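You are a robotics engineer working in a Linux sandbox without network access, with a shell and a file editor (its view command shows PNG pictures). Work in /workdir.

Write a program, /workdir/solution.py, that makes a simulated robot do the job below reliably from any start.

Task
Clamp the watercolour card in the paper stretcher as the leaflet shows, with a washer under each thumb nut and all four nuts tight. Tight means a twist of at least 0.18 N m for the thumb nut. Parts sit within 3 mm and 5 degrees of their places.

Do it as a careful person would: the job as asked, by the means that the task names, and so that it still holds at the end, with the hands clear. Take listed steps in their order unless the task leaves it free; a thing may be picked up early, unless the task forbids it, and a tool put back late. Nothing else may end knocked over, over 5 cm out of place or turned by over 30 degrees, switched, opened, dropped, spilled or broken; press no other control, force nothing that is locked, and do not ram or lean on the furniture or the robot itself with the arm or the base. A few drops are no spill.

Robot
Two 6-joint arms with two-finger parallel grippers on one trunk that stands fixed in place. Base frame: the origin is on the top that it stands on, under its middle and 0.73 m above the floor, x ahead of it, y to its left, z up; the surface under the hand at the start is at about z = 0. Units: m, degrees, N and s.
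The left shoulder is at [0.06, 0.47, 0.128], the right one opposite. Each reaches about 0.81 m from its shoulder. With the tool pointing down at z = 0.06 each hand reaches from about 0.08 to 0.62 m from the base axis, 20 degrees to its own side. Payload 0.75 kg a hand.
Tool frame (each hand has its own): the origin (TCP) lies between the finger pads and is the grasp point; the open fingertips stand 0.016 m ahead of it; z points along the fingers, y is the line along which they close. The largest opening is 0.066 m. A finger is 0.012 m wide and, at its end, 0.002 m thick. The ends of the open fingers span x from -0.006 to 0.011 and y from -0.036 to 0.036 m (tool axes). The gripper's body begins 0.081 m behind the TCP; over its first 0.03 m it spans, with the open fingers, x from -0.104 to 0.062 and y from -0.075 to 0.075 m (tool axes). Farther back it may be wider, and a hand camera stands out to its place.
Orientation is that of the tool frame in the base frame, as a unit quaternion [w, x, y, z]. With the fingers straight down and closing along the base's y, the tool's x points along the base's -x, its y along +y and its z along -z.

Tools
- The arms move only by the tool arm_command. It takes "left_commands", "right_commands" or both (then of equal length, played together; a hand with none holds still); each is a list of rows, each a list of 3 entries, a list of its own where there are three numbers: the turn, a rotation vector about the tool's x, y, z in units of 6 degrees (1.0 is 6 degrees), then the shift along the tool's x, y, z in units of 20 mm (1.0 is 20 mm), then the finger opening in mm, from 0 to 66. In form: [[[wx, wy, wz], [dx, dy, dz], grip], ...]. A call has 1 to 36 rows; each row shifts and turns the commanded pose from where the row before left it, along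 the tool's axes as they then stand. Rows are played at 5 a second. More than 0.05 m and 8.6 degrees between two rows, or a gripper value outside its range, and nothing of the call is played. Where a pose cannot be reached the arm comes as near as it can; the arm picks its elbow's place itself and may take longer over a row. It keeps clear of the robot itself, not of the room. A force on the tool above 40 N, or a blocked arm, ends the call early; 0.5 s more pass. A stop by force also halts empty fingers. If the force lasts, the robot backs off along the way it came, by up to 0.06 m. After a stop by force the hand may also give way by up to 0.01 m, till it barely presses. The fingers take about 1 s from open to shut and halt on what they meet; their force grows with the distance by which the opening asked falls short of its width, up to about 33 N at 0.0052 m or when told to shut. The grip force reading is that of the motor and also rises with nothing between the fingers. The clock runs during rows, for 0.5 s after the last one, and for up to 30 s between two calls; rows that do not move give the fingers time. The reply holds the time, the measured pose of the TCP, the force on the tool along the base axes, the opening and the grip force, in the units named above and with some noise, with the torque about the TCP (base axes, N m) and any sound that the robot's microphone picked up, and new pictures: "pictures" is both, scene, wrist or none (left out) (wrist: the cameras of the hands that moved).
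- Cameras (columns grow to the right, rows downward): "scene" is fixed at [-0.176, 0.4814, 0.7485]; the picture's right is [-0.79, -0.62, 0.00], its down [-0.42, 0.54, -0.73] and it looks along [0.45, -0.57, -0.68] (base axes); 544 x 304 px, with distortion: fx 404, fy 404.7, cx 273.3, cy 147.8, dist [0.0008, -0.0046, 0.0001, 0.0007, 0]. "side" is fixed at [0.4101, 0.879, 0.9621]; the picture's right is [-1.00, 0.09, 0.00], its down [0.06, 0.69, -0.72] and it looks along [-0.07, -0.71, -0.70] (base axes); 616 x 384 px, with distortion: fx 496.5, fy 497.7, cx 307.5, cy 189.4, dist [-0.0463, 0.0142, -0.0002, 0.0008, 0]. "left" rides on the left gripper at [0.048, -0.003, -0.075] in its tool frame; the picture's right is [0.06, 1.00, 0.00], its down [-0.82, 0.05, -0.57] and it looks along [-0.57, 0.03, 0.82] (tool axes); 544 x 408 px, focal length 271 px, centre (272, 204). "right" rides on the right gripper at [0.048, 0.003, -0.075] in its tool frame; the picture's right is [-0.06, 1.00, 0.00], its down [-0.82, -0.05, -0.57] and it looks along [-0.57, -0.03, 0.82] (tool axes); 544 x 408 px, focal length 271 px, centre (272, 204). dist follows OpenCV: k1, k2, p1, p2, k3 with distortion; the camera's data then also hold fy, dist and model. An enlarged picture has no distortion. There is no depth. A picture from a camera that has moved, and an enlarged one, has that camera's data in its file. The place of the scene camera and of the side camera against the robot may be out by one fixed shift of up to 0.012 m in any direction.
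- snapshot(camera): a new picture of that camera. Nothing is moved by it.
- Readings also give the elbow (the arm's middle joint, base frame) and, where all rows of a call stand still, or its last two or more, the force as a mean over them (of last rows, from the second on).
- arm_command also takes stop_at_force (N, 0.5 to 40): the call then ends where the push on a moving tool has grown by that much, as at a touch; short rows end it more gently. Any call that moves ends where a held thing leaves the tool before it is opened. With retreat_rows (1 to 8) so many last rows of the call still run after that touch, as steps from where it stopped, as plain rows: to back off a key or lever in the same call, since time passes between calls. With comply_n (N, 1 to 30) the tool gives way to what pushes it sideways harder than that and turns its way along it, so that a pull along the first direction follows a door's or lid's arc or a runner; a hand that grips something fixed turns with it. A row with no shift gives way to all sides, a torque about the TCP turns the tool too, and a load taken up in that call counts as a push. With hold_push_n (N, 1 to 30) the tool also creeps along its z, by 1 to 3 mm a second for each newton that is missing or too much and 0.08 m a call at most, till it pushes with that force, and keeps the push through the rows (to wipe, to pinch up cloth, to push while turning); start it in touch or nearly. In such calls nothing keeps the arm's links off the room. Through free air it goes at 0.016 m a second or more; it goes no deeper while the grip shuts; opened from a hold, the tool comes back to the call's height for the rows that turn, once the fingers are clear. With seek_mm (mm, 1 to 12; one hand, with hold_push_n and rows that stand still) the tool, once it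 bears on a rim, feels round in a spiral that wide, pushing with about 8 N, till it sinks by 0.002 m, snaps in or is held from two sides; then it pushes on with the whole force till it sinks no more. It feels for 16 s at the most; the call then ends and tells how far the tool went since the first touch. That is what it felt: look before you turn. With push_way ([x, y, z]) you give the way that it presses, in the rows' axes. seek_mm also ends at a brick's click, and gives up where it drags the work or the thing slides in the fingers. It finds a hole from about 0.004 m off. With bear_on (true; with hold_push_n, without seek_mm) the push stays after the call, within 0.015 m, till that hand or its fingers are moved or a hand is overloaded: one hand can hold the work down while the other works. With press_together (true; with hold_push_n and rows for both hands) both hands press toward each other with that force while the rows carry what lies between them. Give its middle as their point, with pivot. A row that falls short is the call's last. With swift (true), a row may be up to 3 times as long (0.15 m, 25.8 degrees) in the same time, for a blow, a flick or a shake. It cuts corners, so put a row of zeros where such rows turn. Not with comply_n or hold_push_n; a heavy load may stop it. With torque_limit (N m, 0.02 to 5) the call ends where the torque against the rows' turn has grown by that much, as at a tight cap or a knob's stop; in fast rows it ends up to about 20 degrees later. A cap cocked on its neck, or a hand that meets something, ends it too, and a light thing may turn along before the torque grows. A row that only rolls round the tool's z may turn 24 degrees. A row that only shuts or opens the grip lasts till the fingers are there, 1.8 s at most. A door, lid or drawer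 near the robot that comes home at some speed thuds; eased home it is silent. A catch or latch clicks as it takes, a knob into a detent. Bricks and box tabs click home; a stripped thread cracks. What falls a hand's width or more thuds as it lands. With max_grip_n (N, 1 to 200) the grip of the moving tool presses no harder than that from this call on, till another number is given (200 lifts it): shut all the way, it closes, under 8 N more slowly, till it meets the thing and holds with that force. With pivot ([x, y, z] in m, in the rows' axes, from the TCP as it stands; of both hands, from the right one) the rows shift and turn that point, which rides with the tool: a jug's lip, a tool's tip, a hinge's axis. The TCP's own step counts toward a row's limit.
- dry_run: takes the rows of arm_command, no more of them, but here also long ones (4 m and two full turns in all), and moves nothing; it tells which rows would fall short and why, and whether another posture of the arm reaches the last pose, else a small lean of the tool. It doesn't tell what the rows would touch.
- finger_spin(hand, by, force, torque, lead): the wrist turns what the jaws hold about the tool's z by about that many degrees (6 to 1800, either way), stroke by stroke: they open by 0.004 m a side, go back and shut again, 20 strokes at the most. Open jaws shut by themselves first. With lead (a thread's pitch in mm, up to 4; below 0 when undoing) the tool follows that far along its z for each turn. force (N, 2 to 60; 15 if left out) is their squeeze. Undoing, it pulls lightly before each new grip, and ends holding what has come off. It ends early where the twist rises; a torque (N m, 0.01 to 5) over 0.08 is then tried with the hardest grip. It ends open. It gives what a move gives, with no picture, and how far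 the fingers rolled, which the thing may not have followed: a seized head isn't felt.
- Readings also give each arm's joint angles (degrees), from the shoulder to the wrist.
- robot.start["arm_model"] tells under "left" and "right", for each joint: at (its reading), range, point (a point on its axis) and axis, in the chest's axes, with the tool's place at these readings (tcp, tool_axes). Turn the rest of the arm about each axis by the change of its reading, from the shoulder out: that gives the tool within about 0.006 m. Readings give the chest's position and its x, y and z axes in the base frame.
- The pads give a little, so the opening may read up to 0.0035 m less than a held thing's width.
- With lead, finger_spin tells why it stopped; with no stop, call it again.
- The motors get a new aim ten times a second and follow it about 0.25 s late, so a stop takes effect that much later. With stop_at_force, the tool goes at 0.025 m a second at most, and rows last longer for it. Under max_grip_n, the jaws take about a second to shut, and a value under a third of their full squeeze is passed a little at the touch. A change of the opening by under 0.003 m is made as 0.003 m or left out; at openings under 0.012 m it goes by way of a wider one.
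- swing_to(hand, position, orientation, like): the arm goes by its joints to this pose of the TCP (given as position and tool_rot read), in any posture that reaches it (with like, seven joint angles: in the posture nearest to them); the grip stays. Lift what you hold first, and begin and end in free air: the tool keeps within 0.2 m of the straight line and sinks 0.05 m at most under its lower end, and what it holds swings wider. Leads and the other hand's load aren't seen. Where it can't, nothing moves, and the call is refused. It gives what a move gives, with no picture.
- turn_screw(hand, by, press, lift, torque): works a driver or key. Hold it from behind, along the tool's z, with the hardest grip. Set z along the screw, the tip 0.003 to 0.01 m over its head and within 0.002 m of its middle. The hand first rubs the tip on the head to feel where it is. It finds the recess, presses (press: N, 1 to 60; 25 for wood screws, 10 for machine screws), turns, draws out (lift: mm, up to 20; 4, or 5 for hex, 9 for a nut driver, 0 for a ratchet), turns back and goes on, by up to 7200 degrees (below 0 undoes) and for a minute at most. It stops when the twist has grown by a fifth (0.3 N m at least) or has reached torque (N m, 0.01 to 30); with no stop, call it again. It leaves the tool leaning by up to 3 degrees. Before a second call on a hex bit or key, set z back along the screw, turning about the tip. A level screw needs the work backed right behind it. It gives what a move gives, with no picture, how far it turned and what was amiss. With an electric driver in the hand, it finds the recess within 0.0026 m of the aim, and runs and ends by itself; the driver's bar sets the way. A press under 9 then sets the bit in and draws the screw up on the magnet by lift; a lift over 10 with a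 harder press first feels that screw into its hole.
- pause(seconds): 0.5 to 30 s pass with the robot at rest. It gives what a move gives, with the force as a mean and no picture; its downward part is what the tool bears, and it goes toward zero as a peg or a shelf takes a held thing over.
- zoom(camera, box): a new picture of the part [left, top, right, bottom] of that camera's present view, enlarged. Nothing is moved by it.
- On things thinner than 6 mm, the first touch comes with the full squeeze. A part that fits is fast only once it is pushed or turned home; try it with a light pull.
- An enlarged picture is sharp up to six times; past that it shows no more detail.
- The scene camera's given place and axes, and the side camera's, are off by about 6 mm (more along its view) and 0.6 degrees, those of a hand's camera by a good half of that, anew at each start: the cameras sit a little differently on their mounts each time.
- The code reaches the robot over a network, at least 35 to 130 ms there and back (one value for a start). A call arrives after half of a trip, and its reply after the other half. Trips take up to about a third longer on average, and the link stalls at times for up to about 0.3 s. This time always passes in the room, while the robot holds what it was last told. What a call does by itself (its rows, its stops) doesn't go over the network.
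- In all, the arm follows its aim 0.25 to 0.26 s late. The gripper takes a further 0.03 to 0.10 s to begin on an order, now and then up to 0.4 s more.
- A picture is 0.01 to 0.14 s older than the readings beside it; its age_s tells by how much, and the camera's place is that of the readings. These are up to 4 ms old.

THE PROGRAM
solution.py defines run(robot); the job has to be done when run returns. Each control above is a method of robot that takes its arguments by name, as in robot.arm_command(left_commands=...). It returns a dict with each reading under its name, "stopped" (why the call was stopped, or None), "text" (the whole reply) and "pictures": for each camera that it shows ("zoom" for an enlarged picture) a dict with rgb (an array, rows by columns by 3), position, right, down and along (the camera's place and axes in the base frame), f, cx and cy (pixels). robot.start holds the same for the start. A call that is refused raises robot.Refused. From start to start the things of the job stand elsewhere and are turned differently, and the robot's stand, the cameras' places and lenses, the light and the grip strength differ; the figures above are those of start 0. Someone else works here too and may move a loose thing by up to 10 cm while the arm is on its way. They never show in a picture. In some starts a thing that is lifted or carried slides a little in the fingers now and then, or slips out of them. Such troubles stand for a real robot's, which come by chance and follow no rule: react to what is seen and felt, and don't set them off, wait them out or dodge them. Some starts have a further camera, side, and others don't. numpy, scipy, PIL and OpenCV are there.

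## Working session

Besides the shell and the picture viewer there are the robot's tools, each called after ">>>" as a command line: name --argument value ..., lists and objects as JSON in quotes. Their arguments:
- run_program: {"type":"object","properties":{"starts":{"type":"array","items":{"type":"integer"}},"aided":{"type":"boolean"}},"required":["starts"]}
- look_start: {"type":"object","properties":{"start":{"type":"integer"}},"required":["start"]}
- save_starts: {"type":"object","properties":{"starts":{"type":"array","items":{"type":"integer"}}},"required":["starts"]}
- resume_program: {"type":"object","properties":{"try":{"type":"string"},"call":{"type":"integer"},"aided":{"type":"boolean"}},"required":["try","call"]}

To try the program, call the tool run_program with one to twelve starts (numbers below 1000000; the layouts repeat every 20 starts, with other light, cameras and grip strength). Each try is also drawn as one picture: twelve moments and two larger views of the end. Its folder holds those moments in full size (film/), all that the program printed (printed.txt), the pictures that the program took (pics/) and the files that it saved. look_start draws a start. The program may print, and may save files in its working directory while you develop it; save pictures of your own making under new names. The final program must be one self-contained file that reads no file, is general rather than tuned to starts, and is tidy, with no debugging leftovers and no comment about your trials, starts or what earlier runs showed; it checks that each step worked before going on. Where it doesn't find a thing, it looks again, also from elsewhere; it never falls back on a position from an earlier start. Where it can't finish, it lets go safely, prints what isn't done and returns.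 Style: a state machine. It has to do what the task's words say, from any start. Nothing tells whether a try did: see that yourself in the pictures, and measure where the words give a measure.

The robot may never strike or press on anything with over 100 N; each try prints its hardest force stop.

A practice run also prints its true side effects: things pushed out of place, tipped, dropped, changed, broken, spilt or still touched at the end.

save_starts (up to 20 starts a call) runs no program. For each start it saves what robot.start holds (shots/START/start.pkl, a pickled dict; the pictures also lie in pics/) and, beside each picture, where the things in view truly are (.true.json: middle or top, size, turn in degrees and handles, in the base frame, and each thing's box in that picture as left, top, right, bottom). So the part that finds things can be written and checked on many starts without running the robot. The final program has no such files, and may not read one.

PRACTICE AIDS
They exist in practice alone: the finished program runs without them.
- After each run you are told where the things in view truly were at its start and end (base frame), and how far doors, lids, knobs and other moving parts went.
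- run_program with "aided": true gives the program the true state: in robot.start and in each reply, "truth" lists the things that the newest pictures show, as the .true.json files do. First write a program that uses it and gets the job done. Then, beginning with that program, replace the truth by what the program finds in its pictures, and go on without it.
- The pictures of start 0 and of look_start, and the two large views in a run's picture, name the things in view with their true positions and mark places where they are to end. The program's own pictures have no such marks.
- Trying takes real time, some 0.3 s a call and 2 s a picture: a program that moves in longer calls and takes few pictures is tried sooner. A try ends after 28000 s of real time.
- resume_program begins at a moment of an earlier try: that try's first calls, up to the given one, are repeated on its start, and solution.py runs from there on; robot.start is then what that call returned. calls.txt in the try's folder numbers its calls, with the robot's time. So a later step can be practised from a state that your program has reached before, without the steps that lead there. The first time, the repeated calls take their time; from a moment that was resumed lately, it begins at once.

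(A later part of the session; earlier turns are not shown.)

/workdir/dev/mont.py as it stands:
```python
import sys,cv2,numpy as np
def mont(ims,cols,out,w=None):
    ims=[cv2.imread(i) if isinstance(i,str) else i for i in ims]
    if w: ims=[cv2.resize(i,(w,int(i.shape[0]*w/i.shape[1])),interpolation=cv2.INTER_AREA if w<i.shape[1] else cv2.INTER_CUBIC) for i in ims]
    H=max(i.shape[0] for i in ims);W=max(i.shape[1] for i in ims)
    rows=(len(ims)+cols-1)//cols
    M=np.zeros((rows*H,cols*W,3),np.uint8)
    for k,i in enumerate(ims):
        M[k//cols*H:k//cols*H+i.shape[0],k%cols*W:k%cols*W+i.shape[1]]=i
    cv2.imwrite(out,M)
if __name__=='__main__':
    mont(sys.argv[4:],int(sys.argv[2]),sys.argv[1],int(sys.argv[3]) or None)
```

View /workdir/dev/m.png

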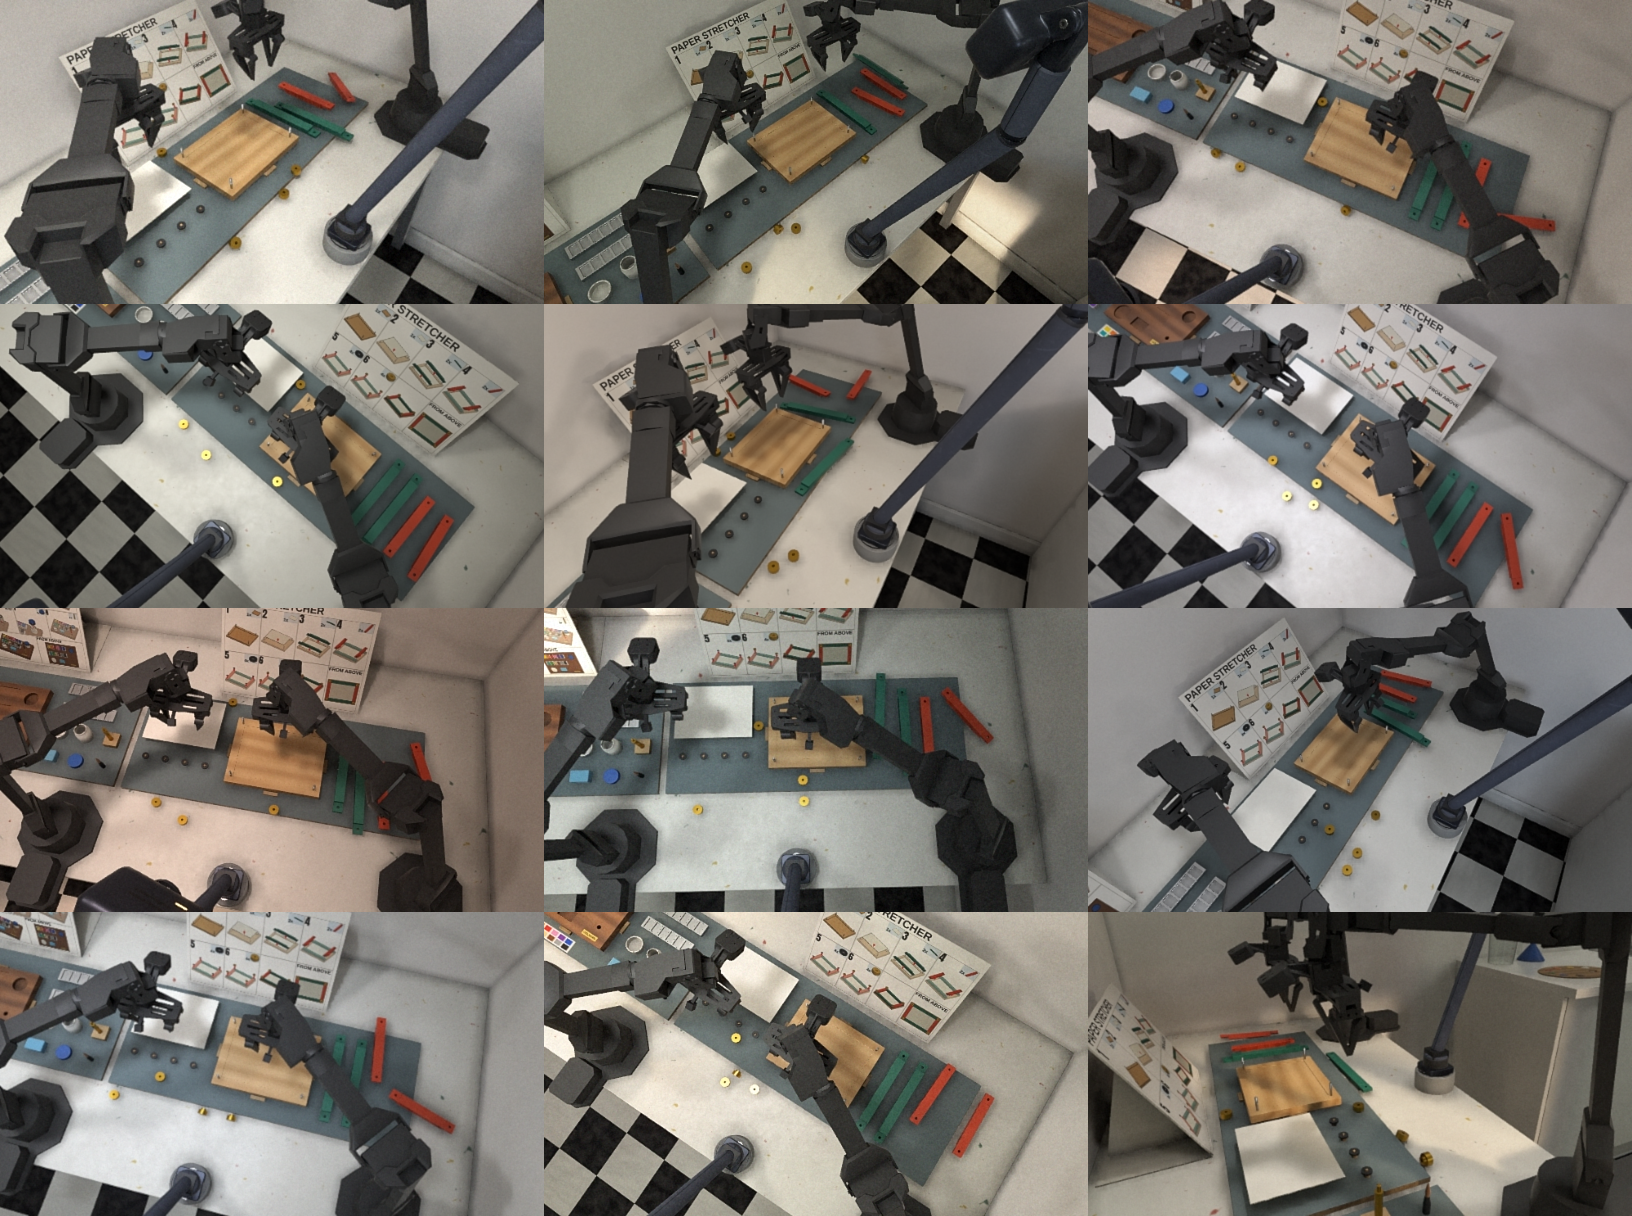

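```bash
cd /workdir; python3 - <<'E'
import json,glob,pickle
for s in range(20):
    T={}
    for f in glob.glob(f'shots/{s}/pics/*.true.json'):
        for t in json.load(open(f))['things']:
            T[(t['name'],tuple(t['centre']))]=t
    print('---',s, ' | '.join(f"{t['name'].split()[-1]} {t['centre'][:2]} {t['yaw']:.0f}" for k,t in sorted(T.items()) if t['name'] in('stretcher base','watercolour card','stretcher leaflet')), set(t['name'] for t in T.values())-{'stretcher base','watercolour card','stretcher leaflet','washer','thumb nut','long clamp bar','short clamp bar','stretcher parts board','brush handle'}, 'washers', sorted(set((t['centre'][0],t['tilt']) for t in T.values() if t['name']=='washer')))
    for n in ('long clamp bar','short clamp bar','thumb nut'):
        print('   ',n[:5],' | '.join(f"{t['centre']} y{t['yaw']:.0f} t{t['tilt']}" for k,t in sorted(T.items()) if t['name']==n))
E
cat > solution.py <<'E'
import numpy as np
def run(robot):
    robot.zoom(camera='right', box=[150,220,440,408])
    robot.zoom(camera='scene', box=[50,0,230,120])
    robot.zoom(camera='scene', box=[160,90,320,210])
    robot.zoom(camera='side', box=[110,70,240,270])
    print([m for m in dir(robot) if not m.startswith('_')])
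E
```

```text
--- 0 base [0.36, -0.058] -90 | card [0.42, 0.222] -90 set() washers [(0.3, 0)]
    long  [0.282, -0.285, 0.02] y-179 t0 | [0.36, -0.243, 0.02] y0 t0
    short [0.303, -0.471, 0.02] y139 t12 | [0.36, -0.363, 0.02] y0 t0
    thumb [0.185, -0.024, 0.008] y-5 t0 | [0.186, 0.149, 0.011] y-155 t47 | [0.202, -0.095, 0.02] y50 t0 | [0.51, 0.069, 0.02] y65 t0
--- 1 base [0.36, -0.108] -90 | leaflet [0.649, -0.132] -90 | card [0.42, 0.172] -90 set() washers [(0.3, 0)]
    long  [0.36, -0.293, 0.02] y0 t0 | [0.422, -0.532, 0.014] y179 t34
    short [0.314, -0.395, 0.02] y-170 t0 | [0.36, -0.473, 0.02] y0 t0
    thumb [0.154, 0.093, 0.008] y13 t0 | [0.156, 0.247, 0.008] y20 t0 | [0.184, 0.128, 0.012] y-91 t90 | [0.186, -0.199, 0.012] y-80 t90
--- 2 base [0.36, -0.058] -90 | card [0.42, 0.222] -90 set() washers [(0.3, 0)]
    long  [0.36, -0.303, 0.02] y0 t0 | [0.36, -0.243, 0.02] y0 t0
    short [0.333, -0.484, 0.018] y108 t8 | [0.36, -0.363, 0.02] y0 t0
    thumb [0.18, 0.222, 0.008] y-142 t0 | [0.189, -0.082, 0.012] y-118 t54 | [0.19, 0.3, 0.012] y138 t55 | [0.435, 0.103, 0.02] y-85 t0
--- 3 base [0.36, -0.058] -90 | card [0.42, 0.222] -90 set() washers [(0.3, 0)]
    long  [0.36, -0.303, 0.02] y0 t0 | [0.36, -0.243, 0.02] y0 t0
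    short [0.354, -0.438, 0.02] y6 t0 | [0.36, -0.363, 0.02] y0 t0
    thumb [0.149, 0.168, 0.008] y-117 t0 | [0.171, 0.274, 0.008] y37 t0 | [0.221, -0.026, 0.02] y-147 t0 | [0.468, 0.103, 0.02] y119 t0
--- 4 base [0.36, -0.158] -90 | card [0.42, 0.122] -90 set() washers [(0.3, 0)]
    long  [0.207, -0.158, 0.02] y-97 t0 | [0.341, -0.351, 0.02] y-170 t0
    short [0.283, -0.559, 0.02] y93 t0 | [0.443, -0.464, 0.02] y170 t0
    thumb [0.145, 0.122, 0.008] y-102 t0 | [0.169, 0.166, 0.008] y-8 t0 | [0.503, -0.047, 0.02] y-82 t0 | [0.508, -0.12, 0.02] y-125 t0
--- 5 base [0.36, -0.108] -90 | card [0.42, 0.172] -90 set() washers [(0.3, 0)]
    long  [0.36, -0.353, 0.02] y0 t0 | [0.36, -0.293, 0.02] y0 t0
    short [0.36, -0.413, 0.02] y0 t0 | [0.388, -0.521, 0.02] y42 t12
    thumb [0.155, 0.041, 0.008] y69 t0 | [0.179, -0.033, 0.008] y162 t0 | [0.209, 0.133, 0.02] y-47 t0 | [0.229, -0.006, 0.02] y48 t0
--- 6 base [0.36, -0.058] -90 | card [0.42, 0.222] -90 set() washers [(0.3, 0)]
    long  [0.31, -0.295, 0.02] y-177 t0 | [0.36, -0.243, 0.02] y0 t0
    short [0.303, -0.356, 0.02] y6 t0 | [0.382, -0.466, 0.02] y-161 t0
    thumb [0.141, 0.158, 0.008] y87 t0 | [0.176, 0.241, 0.008] y35 t0 | [0.208, -0.076, 0.02] y141 t0 | [0.513, 0.103, 0.02] y-143 t0
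--- 7 base [0.36, -0.058] -90 | card [0.42, 0.222] -90 set() washers [(0.3, 0)]
    long  [0.36, -0.303, 0.02] y0 t0 | [0.408, -0.235, 0.02] y-5 t0
    short [0.36, -0.363, 0.02] y0 t0 | [0.4, -0.478, 0.018] y40 t11
    thumb [0.156, 0.262, 0.008] y-32 t0 | [0.172, -0.021, 0.008] y101 t0 | [0.227, -0.019, 0.02] y-55 t0 | [0.381, 0.101, 0.02] y-102 t0
--- 8 base [0.36, -0.058] -90 | card [0.42, 0.222] -90 set() washers [(0.3, 0)]
    long  [0.272, -0.231, 0.02] y173 t0 | [0.36, -0.303, 0.02] y0 t0
    short [0.345, -0.45, 0.02] y10 t0 | [0.36, -0.363, 0.02] y0 t0
    thumb [0.159, 0.255, 0.008] y150 t0 | [0.16, 0.204, 0.008] y121 t0 | [0.172, 0.086, 0.008] y-28 t0 | [0.253, 0.191, 0.02] y-29 t0
--- 9 base [0.36, -0.108] -90 | card [0.42, 0.172] -90 set() washers [(0.3, 0)]
    long  [0.36, -0.353, 0.02] y0 t0 | [0.36, -0.293, 0.02] y0 t0
    short [0.322, -0.541, 0.017] y74 t8 | [0.467, -0.401, 0.02] y-176 t0
    thumb [0.171, 0.272, 0.008] y121 t0 | [0.184, 0.025, 0.012] y85 t90 | [0.186, -0.053, 0.012] y-91 t90 | [0.246, 0.163, 0.02] y5 t0
--- 10 base [0.36, -0.058] -90 | card [0.42, 0.222] -90 set() washers [(0.3, 0)]
    long  [0.36, -0.303, 0.02] y0 t0 | [0.36, -0.243, 0.02] y0 t0
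    short [0.414, -0.501, 0.008] y-180 t0 | [0.425, -0.363, 0.02] y-4 t0
    thumb [0.144, 0.133, 0.008] y176 t0 | [0.172, 0.053, 0.008] y-5 t0 | [0.183, 0.119, 0.012] y89 t90 | [0.262, 0.175, 0.02] y-176 t0
--- 11 base [0.36, -0.108] -90 | card [0.42, 0.172] -90 set() washers [(0.3, 0)]
    long  [0.18, -0.152, 0.01] y93 t179 | [0.36, -0.353, 0.02] y0 t0
    short [0.36, -0.413, 0.02] y0 t0 | [0.384, -0.543, 0.014] y170 t31
    thumb [0.185, 0.259, 0.012] y-86 t90 | [0.189, 0.177, 0.01] y71 t25 | [0.232, 0.056, 0.02] y135 t0 | [0.504, -0.03, 0.02] y-74 t0
--- 12 card [0.42, 0.272] -90 {'water pot', 'brush head'} washers [(0.3, 0)]
    long  [0.36, -0.253, 0.02] y0 t0 | [0.36, -0.193, 0.02] y0 t0
    short [0.307, -0.428, 0.018] y58 t9 | [0.36, -0.313, 0.02] y0 t0
    thumb [0.147, 0.351, 0.008] y162 t0 | [0.178, 0.072, 0.008] y30 t0 | [0.24, 0.316, 0.02] y-74 t0 | [0.513, 0.274, 0.02] y-2 t0
--- 13 base [0.36, -0.058] -90 | leaflet [0.638, -0.042] -89 | card [0.42, 0.222] -90 set() washers [(0.3, 0)]
    long  [0.316, -0.257, 0.02] y-179 t0 | [0.36, -0.303, 0.02] y0 t0
    short [0.355, -0.464, 0.02] y-6 t0 | [0.36, -0.363, 0.02] y0 t0
    thumb [0.154, 0.191, 0.008] y60 t0 | [0.175, 0.268, 0.008] y100 t0 | [0.181, 0.311, 0.008] y-16 t0 | [0.187, -0.102, 0.012] y100 t90
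--- 14 base [0.36, -0.058] -90 | card [0.42, 0.222] -90 set() washers [(0.3, 0)]
    long  [0.35, -0.337, 0.02] y6 t0 | [0.36, -0.243, 0.02] y0 t0
    short [0.283, -0.411, 0.02] y-174 t0 | [0.329, -0.497, 0.008] y171 t0
    thumb [0.189, 0.331, 0.01] y-110 t25 | [0.21, 0.107, 0.02] y150 t0 | [0.217, 0.153, 0.02] y1 t0 | [0.502, 0.044, 0.02] y-101 t0
--- 15 base [0.36, -0.058] -90 | card [0.42, 0.222] -90 set() washers [(0.3, 0)]
    long  [0.296, -0.301, 0.02] y-2 t0 | [0.409, -0.489, 0.015] y-171 t13
    short [0.339, -0.38, 0.02] y-180 t0 | [0.36, -0.423, 0.02] y0 t0
    thumb [0.159, 0.241, 0.008] y177 t0 | [0.162, 0.175, 0.008] y-144 t180 | [0.184, 0.06, 0.008] y80 t0 | [0.493, 0.1, 0.02] y-65 t0
--- 16 base [0.36, -0.058] -90 | card [0.42, 0.222] -90 set() washers [(0.3, 0)]
    long  [0.36, -0.303, 0.02] y0 t0 | [0.36, -0.243, 0.02] y0 t0
    short [0.331, -0.5, 0.008] y173 t0 | [0.36, -0.363, 0.02] y0 t0
    thumb [0.163, -0.054, 0.008] y54 t180 | [0.187, -0.106, 0.01] y-149 t20 | [0.212, 0.092, 0.02] y-77 t0 | [0.242, 0.206, 0.02] y29 t0
--- 17 base [0.36, -0.058] -90 | leaflet [0.649, -0.091] -90 | card [0.42, 0.222] -90 set() washers [(0.3, 0)]
    long  [0.36, -0.303, 0.02] y0 t0 | [0.36, -0.243, 0.02] y0 t0
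    short [0.287, -0.371, 0.02] y7 t0 | [0.412, -0.479, 0.017] y-16 t17
    thumb [0.181, 0.191, 0.008] y106 t0 | [0.21, -0.142, 0.02] y-163 t0 | [0.214, 0.054, 0.02] y-145 t0 | [0.217, 0.111, 0.02] y-99 t0
--- 18 base [0.36, -0.058] -90 | leaflet [0.633, -0.059] -90 | card [0.42, 0.222] -90 set() washers [(0.3, 0)]
    long  [0.36, -0.303, 0.02] y0 t0 | [0.36, -0.243, 0.02] y0 t0
    short [0.312, -0.366, 0.02] y176 t0 | [0.355, -0.491, 0.015] y17 t13
    thumb [0.176, 0.226, 0.008] y3 t0 | [0.177, 0.333, 0.008] y17 t0 | [0.189, -0.049, 0.011] y-173 t28 | [0.226, 0.021, 0.02] y-149 t0
--- 19 base [0.36, -0.108] -90 | card [0.42, 0.172] -90 {'brush head'} washers [(0.3, 0)]
    long  [0.36, -0.353, 0.02] y0 t0 | [0.36, -0.293, 0.02] y0 t0
    short [0.314, -0.457, 0.02] y2 t0 | [0.451, -0.512, 0.02] y90 t0
    thumb [0.141, 0.241, 0.008] y116 t0 | [0.178, 0.146, 0.008] y172 t0 | [0.216, 0.248, 0.02] y78 t0 | [0.219, -0.042, 0.02] y-160 t0
```

>>> run_program --starts '[0]' --aided true

```text
start 0: the program ran to its end; ended at 0 s after 4 calls; force stops 0; side effects: none; picture: runs/002_start0/film.png
truly, at the start (base frame, m): watercolour card middle [0.42, 0.222, 0.041], turned -90.0 degrees; long clamp bar middle [0.36, -0.243, 0.02], turned 0.0 degrees; short clamp bar middle [0.36, -0.363, 0.02], turned 0.0 degrees; long clamp bar middle [0.282, -0.285, 0.02], turned -179.0 degrees; short clamp bar middle [0.303, -0.471, 0.02], turned 139.0 degrees; washer middle [0.3, 0.307, 0.022], turned -90.0 degrees; washer middle [0.3, 0.25, 0.022], turned -90.0 degrees; washer middle [0.3, 0.193, 0.022], turned -90.0 degrees; washer middle [0.3, 0.136, 0.022], turned -90.0 degrees; thumb nut middle [0.185, -0.024, 0.008], turned -5.0 degrees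; thumb nut middle [0.186, 0.149, 0.011], turned -155.0 degrees; thumb nut middle [0.202, -0.095, 0.02], turned 50.0 degrees; thumb nut middle [0.51, 0.069, 0.02], turned 65.0 degrees; stretcher base middle [0.36, -0.058, 0.041], turned -90.0 degrees; stretcher parts board middle [0.36, -0.058, 0.02], turned -90.0 degrees; brush handle middle [0.33, 0.417, 0.053], turned -90.0 degrees
truly, at the end (base frame, m): watercolour card middle [0.42, 0.222, 0.041], turned -90.0 degrees; long clamp bar middle [0.36, -0.243, 0.02], turned 0.0 degrees; short clamp bar middle [0.36, -0.363, 0.02], turned 0.0 degrees; long clamp bar middle [0.282, -0.285, 0.02], turned -179.0 degrees; short clamp bar middle [0.303, -0.471, 0.02], turned 139.0 degrees; washer middle [0.3, 0.307, 0.022], turned -90.0 degrees; washer middle [0.3, 0.25, 0.022], turned -90.0 degrees; washer middle [0.3, 0.193, 0.022], turned -90.0 degrees; washer middle [0.3, 0.136, 0.022], turned -90.0 degrees; thumb nut middle [0.185, -0.024, 0.008], turned -5.0 degrees; thumb nut middle [0.186, 0.149, 0.011], turned -155.0 degrees; thumb nut middle [0.202, -0.095, 0.02], turned 50.0 degrees; thumb nut middle [0.51, 0.069, 0.02], turned 65.0 degrees; stretcher base middle [0.36, -0.058, 0.041], turned -90.0 degrees; stretcher parts board middle [0.36, -0.058, 0.02], turned -90.0 degrees; brush handle middle [0.33, 0.417, 0.053], turned -90.0 degrees
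['Refused', 'start']
```

```bash
cd /workdir; ls -R runs/002_start0; cat runs/002_start0/calls.txt; cat runs/002_start0/pics/001*.json; python3 - <<'E'
import cv2,glob
fs=sorted(glob.glob('runs/002_start0/pics/00[1-4]*.png'))
import sys; sys.path.insert(0,'dev')
from mont import mont
ims=[cv2.imread(f) for f in fs]
print([i.shape for i in ims])
ims[0]=ims[0][::-1,::-1].copy()
mont(ims,2,'dev/m.png')
E
```

```text
runs/002_start0:
calls.txt
film
film.png
pics
printed.txt
solution.py

runs/002_start0/film:
00_0s.png
01_0s.png
02_0s.png
03_0s.png
04_0s.png
05_0s.png
06_0s.png
07_0s.png
08_0s.png
09_0s.png
10_0s.png
11_0s.png

runs/002_start0/pics:
000_left.json
000_left.png
000_right.json
000_right.png
000_scene.json
000_scene.png
000_side.json
000_side.png
001_zoom.json
001_zoom.png
002_zoom.json
002_zoom.png
003_zoom.json
003_zoom.png
004_zoom.json
004_zoom.png
1 0.1 s zoom
2 0.2 s zoom
3 0.3 s zoom
4 0.4 s zoom
{"position": [0.2835, -0.1162, 0.3284], "right": [0.0518, 0.9985, -0.0181], "down": [0.8252, -0.0326, 0.5639], "along": [0.5624, -0.0441, -0.8256], "f": 508.7, "cx": 228.9, "cy": 25.3, "age_s": 0.048}[(408, 544, 3), (307, 544, 3), (307, 544, 3), (385, 616, 3)]
```

View /workdir/dev/m.png

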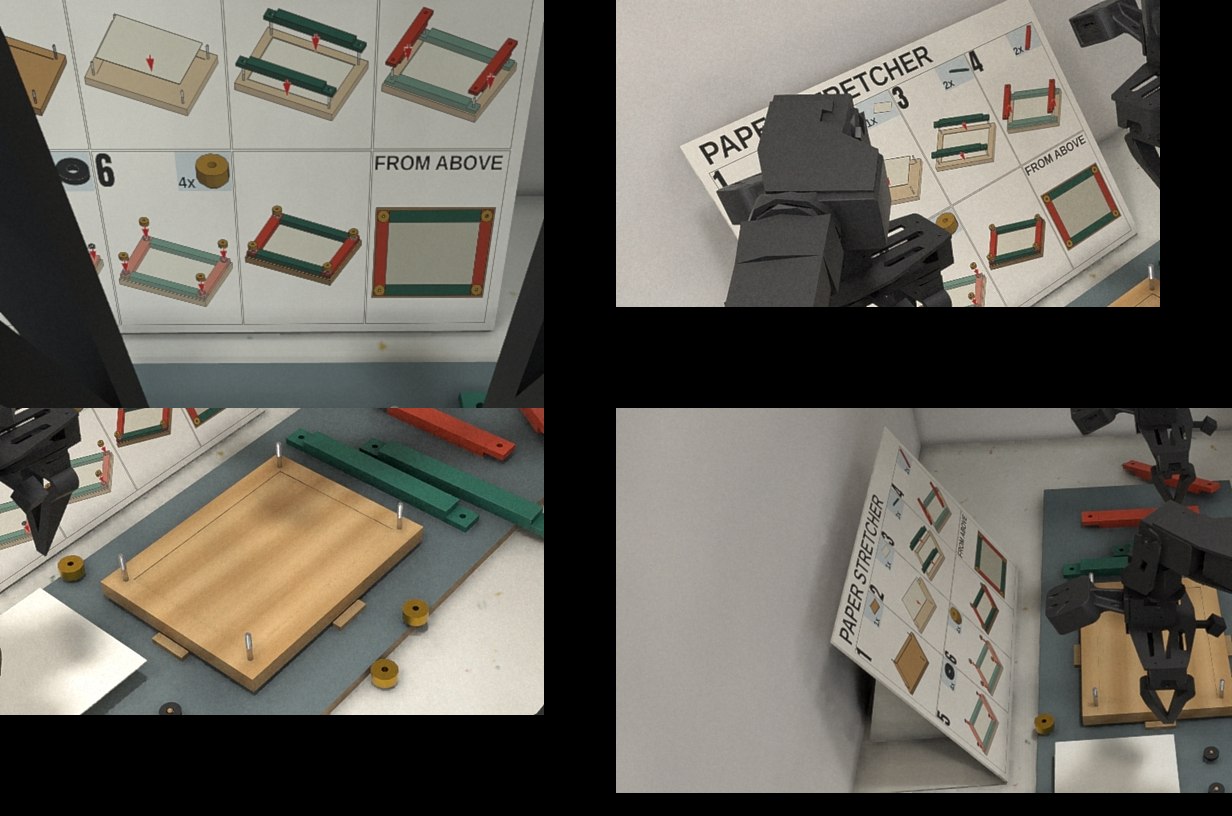

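```bash
cd /workdir; cat > dev/explib.py <<'E'
import numpy as np, pickle, os, time
from scipy.spatial.transform import Rotation as Rot
class Log:
    def __init__(s, robot):
        s.r=robot; s.start=robot.start; s.Refused=robot.Refused; s.n=0
        s.f=open('log.pkl','wb'); pickle.dump(('start',{},dict(robot.start)),s.f); s.f.flush()
    def __getattr__(s,name):
        fn=getattr(s.r,name)
        def call(**k):
            out=fn(**k); s.n+=1
            pickle.dump((name,k,dict(out)),s.f); s.f.flush()
            return out
        return call
def quatR(q): return Rot.from_quat([q[1],q[2],q[3],q[0]]).as_matrix()
def Rquat(R):
    q=Rot.from_matrix(R).as_quat(); return [float(q[3]),float(q[0]),float(q[1]),float(q[2])]
def rv(v): return Rot.from_rotvec(np.radians(np.asarray(v,float))).as_matrix()
DOWN=np.diag([-1.,1,-1])
def down(yaw=0,pitch=0,roll=0): return rv([0,0,yaw])@DOWN@rv([0,pitch,0])@rv([roll,0,0])
class Arm:
    def __init__(s,robot,hand):
        s.r=robot;s.h=hand;s.upd(robot.start);s.cp=s.p.copy();s.cR=s.R.copy();s.grip=66
    def upd(s,o):
        s.o=o;s.p=np.array(o[s.h+'_position']);s.R=quatR(o[s.h+'_tool_rot']);s.q=np.array(o[s.h+'_joint angles']);s.F=np.array(o[s.h+'_force']);s.gap=o[s.h+'_finger_gap']
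    def rows(s,p,R,step=0.03,turn=8,n=None):
        w=np.degrees(Rot.from_matrix(s.cR.T@R).as_rotvec());d=np.asarray(p)-s.cp
        n=n or max(1,int(np.ceil(max(np.linalg.norm(d)/step,np.linalg.norm(w)/turn))))
        rows=[];Rc=s.cR
        for i in range(n):
            rows.append([(w/n/6).tolist(),(Rc.T@d/n/0.02).tolist(),s.grip]);Rc=Rc@rv(w/n)
        return rows
    def go(s,p,R=None,still=0,pictures=None,step=0.03,turn=8,n=None,**k):
        R=s.cR if R is None else R
        rows=s.rows(p,R,step,turn,n)+[[[0,0,0],[0,0,0],s.grip]]*still
        if pictures:k['pictures']=pictures
        for i in range(0,len(rows),36):
            o=s.r.arm_command(**{s.h+'_commands':rows[i:i+36]},**k)
        s.upd(o);s.cp=np.array(p,float);s.cR=R
        return o
    def show(s,tag=''):
        print(tag,s.h[0],'t',s.o['time_s'],'p',s.p.round(4),'err',((s.p-s.cp)*1000).round(1),'rot',np.degrees(Rot.from_matrix(s.R@s.cR.T).as_rotvec()).round(1),'F',s.F,'gap',s.gap,s.o['stopped'] or '')
E
cat dev/explib.py > solution.py; cat >> solution.py <<'E'
def run(robot):
    print(os.getcwd(), os.path.exists('/workdir/dev/explib.py'))
    robot=Log(robot)
    L=Arm(robot,'left');R=Arm(robot,'right')
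    for i in range(3):
        o=R.go(R.cp);R.show('still')
    print(o['text'])
    for d in ([0.05,0,0],[-0.05,0,0],[0,0.05,0],[0,-0.05,0],[0,0,-0.05],[0,0,0.05]):
        R.go(R.cp+d);R.show(str(d))
        R.go(R.cp);R.show('  still')
    for i in range(8):
        R.go(R.cp+[0.001,0,0]);R.show('x+1')
    for i in range(8):
        R.go(R.cp+[-0.001,0,0]);R.show('x-1')
    for i in range(6):
        R.go(R.cp+[0,0,-0.001]);R.show('z-1')
    for i in range(6):
        R.go(R.cp+[0,0,0.001]);R.show('z+1')
    for p,yaw in (([0.26,-0.06,0.2],0),([0.26,-0.15,0.13],0),([0.36,-0.2,0.15],90),([0.28,-0.2,0.11],90),([0.28,-0.28,0.15],0),([0.28,-0.38,0.15],0),([0.16,-0.06,0.08],0)):
        R.go(p,down(yaw),still=2,pictures='wrist');R.show('view')
    print(robot.dry_run(right_commands=R.rows([0.44,0.05,0.08],down(40),n=1))['text'])
    for p,yaw,pitch in (([0.28,0.22,0.2],0,0),([0.28,0.22,0.1],0,0),([0.24,0.22,0.1],0,30),([0.16,0.15,0.07],0,0)):
        L.go(p,down(yaw,pitch),still=2,pictures='both');L.show('view')
E
```

```text
(no output)
```

>>> run_program --starts '[0]'

```text
start 0: the program ran to its end; ended at 61 s after 55 calls; force stops 0; side effects: none; picture: runs/003_start0/film.png
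truly, at the start (base frame, m): watercolour card middle [0.42, 0.222, 0.041], turned -90.0 degrees; long clamp bar middle [0.36, -0.243, 0.02], turned 0.0 degrees; short clamp bar middle [0.36, -0.363, 0.02], turned 0.0 degrees; long clamp bar middle [0.282, -0.285, 0.02], turned -179.0 degrees; short clamp bar middle [0.303, -0.471, 0.02], turned 139.0 degrees; washer middle [0.3, 0.307, 0.022], turned -90.0 degrees; washer middle [0.3, 0.25, 0.022], turned -90.0 degrees; washer middle [0.3, 0.193, 0.022], turned -90.0 degrees; washer middle [0.3, 0.136, 0.022], turned -90.0 degrees; thumb nut middle [0.185, -0.024, 0.008], turned -5.0 degrees; thumb nut middle [0.186, 0.149, 0.011], turned -155.0 degrees; thumb nut middle [0.202, -0.095, 0.02], turned 50.0 degrees; thumb nut middle [0.51, 0.069, 0.02], turned 65.0 degrees; stretcher base middle [0.36, -0.058, 0.041], turned -90.0 degrees; stretcher parts board middle [0.36, -0.058, 0.02], turned -90.0 degrees; brush handle middle [0.33, 0.417, 0.053], turned -90.0 degrees
truly, at the end (base frame, m): watercolour card middle [0.42, 0.222, 0.041], turned -90.0 degrees; long clamp bar middle [0.36, -0.243, 0.02], turned 0.0 degrees; short clamp bar middle [0.36, -0.363, 0.02], turned 0.0 degrees; long clamp bar middle [0.282, -0.285, 0.02], turned -179.0 degrees; short clamp bar middle [0.303, -0.471, 0.02], turned 139.0 degrees; washer middle [0.3, 0.307, 0.022], turned -90.0 degrees; washer middle [0.3, 0.25, 0.022], turned -90.0 degrees; washer middle [0.3, 0.193, 0.022], turned -90.0 degrees; washer middle [0.3, 0.136, 0.022], turned -90.0 degrees; thumb nut middle [0.185, -0.024, 0.008], turned -5.0 degrees; thumb nut middle [0.186, 0.149, 0.011], turned -155.0 degrees; thumb nut middle [0.202, -0.095, 0.02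], turned 50.0 degrees; thumb nut middle [0.51, 0.069, 0.02], turned 65.0 degrees; stretcher base middle [0.36, -0.058, 0.041], turned -90.0 degrees; stretcher parts board middle [0.36, -0.058, 0.02], turned -90.0 degrees; brush head middle [0.25, 0.417, 0.041], turned -90.0 degrees
r t 28.9 p [ 0.3345 -0.1206  0.2461] err [ 3.6 -0.1 -4.2] rot [-0.2  0.3 -0. ] F [6.8 7.  4.2] gap 0.0659 
z-1 r t 29.7 p [ 0.3345 -0.1204  0.246 ] err [ 3.6  0.1 -3.3] rot [-0.1  0.2 -0.1] F [5.5 8.  4.4] gap 0.0659 
z-1 r t 30.5 p [ 0.3347 -0.12    0.2449] err [ 3.8  0.5 -3.4] rot [-0.1  0.2 -0.1] F [6.3 7.6 3.8] gap 0.0659 
z-1 r t 31.3 p [ 0.3346 -0.12    0.2435] err [ 3.7  0.5 -3.8] rot [-0.1  0.3 -0. ] F [5.5 6.7 3.8] gap 0.0659 
z+1 r t 32.1 p [ 0.3344 -0.12    0.2436] err [ 3.5  0.5 -4.7] rot [-0.2  0.3 -0. ] F [5.4 5.  0.9] gap 0.0659 
z+1 r t 32.9 p [ 0.334  -0.1206  0.2437] err [ 3.1 -0.1 -5.6] rot [-0.2  0.3 -0. ] F [3.6 2.5 0.6] gap 0.0659 
z+1 r t 34.1 p [ 0.3331 -0.1217  0.244 ] err [ 2.2 -1.2 -6.3] rot [-0.6  0.6 -0. ] F [ 0.2 -1.7 -3.8] gap 0.0659 
z+1 r t 34.9 p [ 0.333  -0.1218  0.2444] err [ 2.1 -1.3 -6.9] rot [-0.6  0.6 -0. ] F [-0.2 -0.6 -2.9] gap 0.0659 
z+1 r t 35.7 p [ 0.3327 -0.1222  0.2456] err [ 1.8 -1.7 -6.7] rot [-0.7  0.7 -0. ] F [-1.5 -2.7 -4.3] gap 0.0659 
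z+1 r t 36.5 p [ 0.3325 -0.122   0.2481] err [ 1.6 -1.5 -5.2] rot [-0.5  0.6 -0. ] F [-2.2 -2.8 -3.7] gap 0.0659 
view r t 38.3 p [ 0.2614 -0.0609  0.2065] err [ 1.4 -0.9  6.5] rot [ 0.3 -0.5  0.2] F [1.2 1.5 1.9] gap 0.0659 
view r t 40.1 p [ 0.2604 -0.1474  0.1274] err [ 0.4  2.6 -2.6] rot [-0.5  0.  -0.1] F [3.4 7.1 0.9] gap 0.0659 
view r t 43.5 p [ 0.3559 -0.2     0.1505] err [-4.1  0.   0.5] rot [ 0.1  0.1 -0.2] F [-5.2 -5.  -2.6] gap 0.0659 
view r t 45.2 p [ 0.2811 -0.1992  0.1099] err [ 1.1  0.8 -0.1] rot [-0.2  0.   0.1] F [5.  4.5 1.1] gap 0.0659 
view r t 48.6 p [ 0.281  -0.2768  0.1503] err [1.  3.2 0.3] rot [ 0.6 -0.1  0.7] F [3.9 4.  0.8] gap 0.0659 
view r t 50.4 p [ 0.2802 -0.3775  0.1505] err [0.2 2.5 0.5] rot [ 1.  -0.2  0. ] F [2.9 3.1 1. ] gap 0.0659 
view r t 53.8 p [ 0.1626 -0.0637  0.081 ] err [ 2.6 -3.7  1. ] rot [-0.2 -0.5 -0.1] F [-0.7 -5.9 -0.9] gap 0.0659 
right hand would fall short: row 1 (row 1: the arm is stretched; short by 0.073 m and 10.0 degrees; no clear posture reaches the last pose from here)
view l t 55.7 p [0.2813 0.219  0.1983] err [ 1.3 -1.  -1.7] rot [ 0.1  0.2 -0.2] F [ 4.4 -3.5  2.8] gap 0.0659 
view l t 57.5 p [0.2818 0.2185 0.1047] err [ 1.8 -1.5  4.7] rot [-0.6 -0.5 -0.2] F [ 1.  -0.6  2.9] gap 0.0659 
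view l t 59.4 p [0.2383 0.2201 0.1008] err [-1.7  0.1  0.8] rot [ 0.2 -0.6 -0.2] F [-4.6  3.5 -0.4] gap 0.0659 
view l t 61.2 p [0.1622 0.1489 0.0697] err [ 2.2 -1.1 -0.3] rot [-0.1 -0.6  0.1] F [ 1.4 -2.6  1.1] gap 0.0659
```

```bash
cd /workdir; head -62 runs/003_start0/printed.txt | cut -c1-200; ls runs/003_start0 runs/003_start0/pics | tr '\n' ' '; python3 dev/mont.py dev/m.png 3 0 runs/003_start0/pics/0[0-9][0-9]_right.png
```

```text
/workdir/runs/003_start0 True
still r t 0.8 p [ 0.3317 -0.1198  0.2533] err [0.8 0.7 0. ] rot [ 0.2 -0.1 -0. ] F [0.9 3.  1.7] gap 0.0659 
still r t 1.6 p [ 0.3317 -0.1198  0.2532] err [ 0.8  0.7 -0.1] rot [ 0.2 -0.1 -0. ] F [1.6 2.9 1.1] gap 0.0659 
still r t 2.4 p [ 0.3317 -0.1198  0.2532] err [ 0.8  0.7 -0.1] rot [ 0.2 -0.1 -0. ] F [1.5 1.6 1.8] gap 0.0659 
time_s: 2.4
left_position: [0.3605, 0.2119, 0.2293]
left_tool_rot: [-0.008, 0.002, 1.0, 0.009]
left_force: [-1.4, 2.1, -0.3]
left_mean force: [-1.41, 1.39, -0.81]
left_ft_torque: [-0.08, 0.02, 0.01]
left_finger_gap: 0.0659
left_gripper_force: 0.0
left_joint angles: [40.7, 8.0, 0.0, 79.6, -0.1, 93.7, 40.4]
left_elbow: [0.1359, 0.4039, 0.417]
right_position: [0.3317, -0.1198, 0.2532]
right_tool_rot: [-0.006, -0.004, 1.0, -0.007]
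right_force: [1.5, 1.6, 1.8]
right_mean force: [1.58, 2.31, 1.64]
right_ft_torque: [-0.1, -0.02, -0.05]
right_finger_gap: 0.0659
right_gripper_force: 0.1
right_joint angles: [52.2, 18.8, 0.0, 59.6, 0.1, 102.7, 51.7]
right_elbow: [0.1541, -0.349, 0.3932]
right joints allow a turn about the tool's z of: [120.0, -220.0]
chest position: [-0.0002, -0.0001, 0.1278]
chest axes: [[1.0, 0.0, 0.0], [0.0, 1.0, 0.0], [0.0, 0.0, 1.0]]
[0.05, 0, 0] r t 3.5 p [ 0.3786 -0.1212  0.2539] err [-2.3 -0.7  0.6] rot [ 0.2 -0.  -0.2] F [-6.5 -7.5 -5.5] gap 0.0659 
  still r t 4.3 p [ 0.3787 -0.1211  0.2541] err [-2.2 -0.6  0.8] rot [ 0.2 -0.  -0.2] F [-7.  -6.6 -5. ] gap 0.0659 
[-0.05, 0, 0] r t 5.3 p [ 0.3338 -0.1183  0.2501] err [ 2.9  2.2 -3.2] rot [-0.2  0.2  0.1] F [6.5 7.7 4. ] gap 0.0659 
  still r t 6.1 p [ 0.3334 -0.1188  0.2492] err [ 2.5  1.7 -4.1] rot [-0.2  0.2  0.1] F [6.8 7.6 3.6] gap 0.0659 
[0, 0.05, 0] r t 7.2 p [ 0.3312 -0.0734  0.2533] err [ 0.3 -2.9  0. ] rot [ 0.  -0.1  0.1] F [-5.6 -8.5 -4.4] gap 0.0659 
  still r t 8.0 p [ 0.3314 -0.0727  0.2548] err [ 0.5 -2.2  1.5] rot [ 0.1 -0.1  0. ] F [-5.7 -9.5 -5.7] gap 0.0659 
[0, -0.05, 0] r t 9.0 p [ 0.3329 -0.1171  0.2493] err [ 2.   3.4 -4. ] rot [-0.1  0.2 -0.2] F [5.9 7.5 3.6] gap 0.0659 
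  still r t 9.8 p [ 0.3325 -0.1171  0.2485] err [ 1.6  3.4 -4.8] rot [-0.1  0.2 -0.2] F [5.6 8.7 4.8] gap 0.0659 
[0, 0, -0.05] r t 10.9 p [ 0.3318 -0.118   0.1988] err [ 0.9  2.5 -4.5] rot [-0.2  0.3 -0.2] F [5.8 7.  2.3] gap 0.0659 
  still r t 11.7 p [ 0.3318 -0.1181  0.1989] err [ 0.9  2.4 -4.4] rot [-0.2  0.3 -0.2] F [4.3 6.5 1. ] gap 0.0659 
[0, 0, 0.05] r t 12.7 p [ 0.3292 -0.1216  0.2514] err [-1.7 -1.1 -1.9] rot [ 0.1 -0.  -0.1] F [-4.5 -5.1 -4.3] gap 0.0659 
  still r t 13.5 p [ 0.329  -0.1216  0.2526] err [-1.9 -1.1 -0.7] rot [ 0.1 -0.  -0.1] F [-4.3 -5.6 -4.2] gap 0.0659 
x+1 r t 14.3 p [ 0.3292 -0.1217  0.2531] err [-2.7 -1.2 -0.2] rot [ 0.1 -0.  -0.1] F [-5.5 -6.2 -4.6] gap 0.0659 
x+1 r t 15.1 p [ 0.3299 -0.121   0.2536] err [-3.  -0.5  0.3] rot [ 0.2 -0.  -0.1] F [-5.8 -6.2 -4.6] gap 0.0659 
x+1 r t 15.9 p [ 0.3304 -0.1205  0.2541] err [-3.5  0.   0.8] rot [ 0.2 -0.1 -0. ] F [-6.6 -7.  -4.4] gap 0.0659 
x+1 r t 16.8 p [ 0.3317 -0.1209  0.2545] err [-3.2 -0.4  1.2] rot [ 0.2 -0.1 -0.1] F [-5.9 -6.9 -3.6] gap 0.0659 
x+1 r t 17.6 p [ 0.3323 -0.1206  0.2542] err [-3.6 -0.1  0.9] rot [ 0.2 -0.  -0.1] F [-5.5 -6.2 -5.4] gap 0.0659 
x+1 r t 18.5 p [ 0.3338 -0.1207  0.2543] err [-3.1 -0.2  1. ] rot [ 0.2 -0.  -0.1] F [-5.5 -6.9 -4.9] gap 0.0659 
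x+1 r t 19.3 p [ 0.3342 -0.1206  0.2537] err [-3.7 -0.1  0.4] rot [ 0.1 -0.  -0.1] F [-5.5 -6.  -5.4] gap 0.0659 
x+1 r t 20.1 p [ 0.3358 -0.121   0.2543] err [-3.1 -0.5  1. ] rot [ 0.2 -0.  -0.1] F [-5.8 -5.9 -4.5] gap 0.0659 
x-1 r t 20.9 p [ 0.3359 -0.121   0.2544] err [-2.  -0.5  1.1] rot [ 0.2 -0.  -0.1] F [-4.  -4.3 -2.6] gap 0.0659 
x-1 r t 21.7 p [ 0.336  -0.1208  0.2544] err [-0.9 -0.3  1.1] rot [ 0.2 -0.1 -0.2] F [-1.3 -1.7 -0.9] gap 0.0659 
x-1 r t 22.5 p [ 0.3363 -0.1205  0.2543] err [0.4 0.  1. ] rot [ 0.3 -0.1 -0.1] F [1.1 2.1 1.7] gap 0.0659 
x-1 r t 23.3 p [ 0.3363 -0.1204  0.2543] err [1.4 0.1 1. ] rot [ 0.3 -0.1 -0.1] F [1.3 2.7 2.4] gap 0.0659 
x-1 r t 24.1 p [ 0.3362 -0.1204  0.2542] err [2.3 0.1 0.9] rot [ 0.3 -0.1 -0.1] F [2.9 3.5 1.9] gap 0.0659 
x-1 r t 24.9 p [ 0.336  -0.1207  0.2534] err [ 3.1 -0.2  0.1] rot [ 0.2 -0.  -0.1] F [4.8 5.2 4.2] gap 0.0659 
x-1 r t 25.7 p [ 0.3358 -0.1208  0.2524] err [ 3.9 -0.3 -0.9] rot [ 0.1 -0.  -0.1] F [5.2 4.6 3.8] gap 0.0659 
x-1 r t 26.5 p [ 0.335  -0.1203  0.25  ] err [ 4.1  0.2 -3.3] rot [-0.1  0.2 -0. ] F [6.5 6.6 4.2] gap 0.0659 
z-1 r t 27.3 p [ 0.3351 -0.1201  0.2499] err [ 4.2  0.4 -2.4] rot [-0.   0.1 -0. ] F [5.4 6.5 3.3] gap 0.0659 
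z-1 r t 28.1 p [ 0.335  -0.12    0.2488] err [ 4.1  0.5 -2.5] rot [-0.   0.1 -0. ] F [6.6 6.5 4.1] gap 0.0659 
z-1 r t 28.9 p [ 0.3345 -0.1206  0.2461] err [ 3.6 -0.1 -4.2] rot [-0.2  0.3 -0. ] F [6.8 7.  4.2] gap 0.0659 
z-1 r t 29.7 p [ 0.3345 -0.1204  0.246 ] err [ 3.6  0.1 -3.3] rot [-0.1  0.2 -0.1] F [5.5 8.  4.4] gap 0.0659 
z-1 r t 30.5 p [ 0.3347 -0.12    0.2449] err [ 3.8  0.5 -3.4] rot [-0.1  0.2 -0.1] F [6.3 7.6 3.8] gap 0.0659 
z-1 r t 31.3 p [ 0.3346 -0.12    0.2435] err [ 3.7  0.5 -3.8] rot [-0.1  0.3 -0. ] F [5.5 6.7 3.8] gap 0.0659 
z+1 r t 32.1 p [ 0.3344 -0.12    0.2436] err [ 3.5  0.5 -4.7] rot [-0.2  0.3 -0. ] F [5.4 5.  0.9] gap 0.0659 
z+1 r t 32.9 p [ 0.334  -0.1206  0.2437] err [ 3.1 -0.1 -5.6] rot [-0.2  0.3 -0. ] F [3.6 2.5 0.6] gap 0.0659 
runs/003_start0: calls.txt film film.png log.pkl pics printed.txt solution.py  runs/003_start0/pics: 000_left.json 000_left.png 000_right.json 000_right.png 000_scene.json 000_scene.png 000_side.json 000_side.png 050_right.json 050_right.png 052_right.json 052_right.png 053_right.json 053_right.png 055_right.json 055_right.png 056_right.json 056_right.png 058_right.json 058_right.png 059_right.json 059_right.png 062_left.json 062_left.png 062_scene.json 062_scene.png 063_left.json 063_left.png 063_scene.json 063_scene.png 064_left.json 064_left.png 064_scene.json 064_scene.png 065_left.json 065_left.png 065_scene.json 065_scene.png 
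```

View /workdir/dev/m.png

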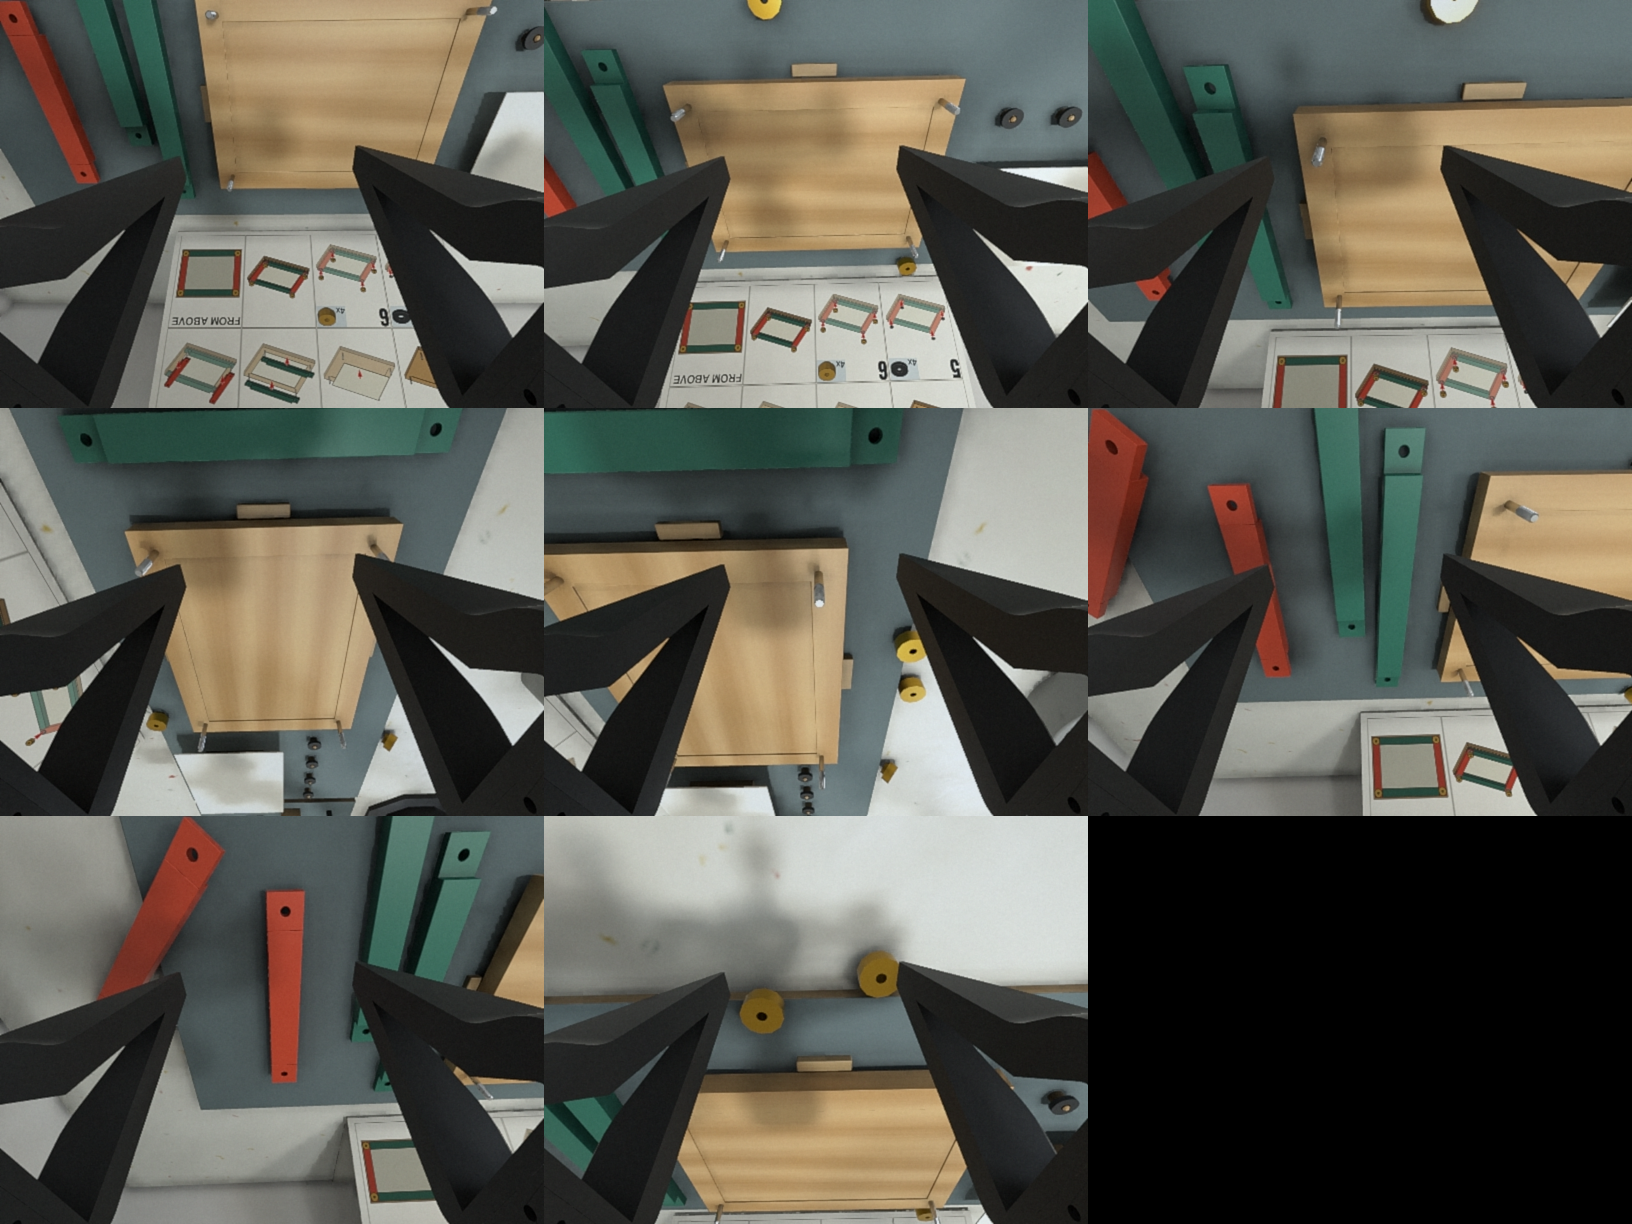

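```bash
cd /workdir; python3 dev/mont.py dev/m.png 2 800 runs/003_start0/pics/06[2-5]_left.png; ls runs/003_start0/film; python3 -c "
import cv2;print(cv2.imread('runs/003_start0/film.png').shape, cv2.imread('runs/003_start0/film/'+sorted(__import__('os').listdir('runs/003_start0/film'))[0]).shape)"
```

```text
00_0s.png
01_5s.png
02_16s.png
03_22s.png
04_27s.png
05_38s.png
06_44s.png
07_54s.png
08_56s.png
09_58s.png
10_61s.png
11_61s.png
(1000, 1280, 3) (400, 640, 3)
```

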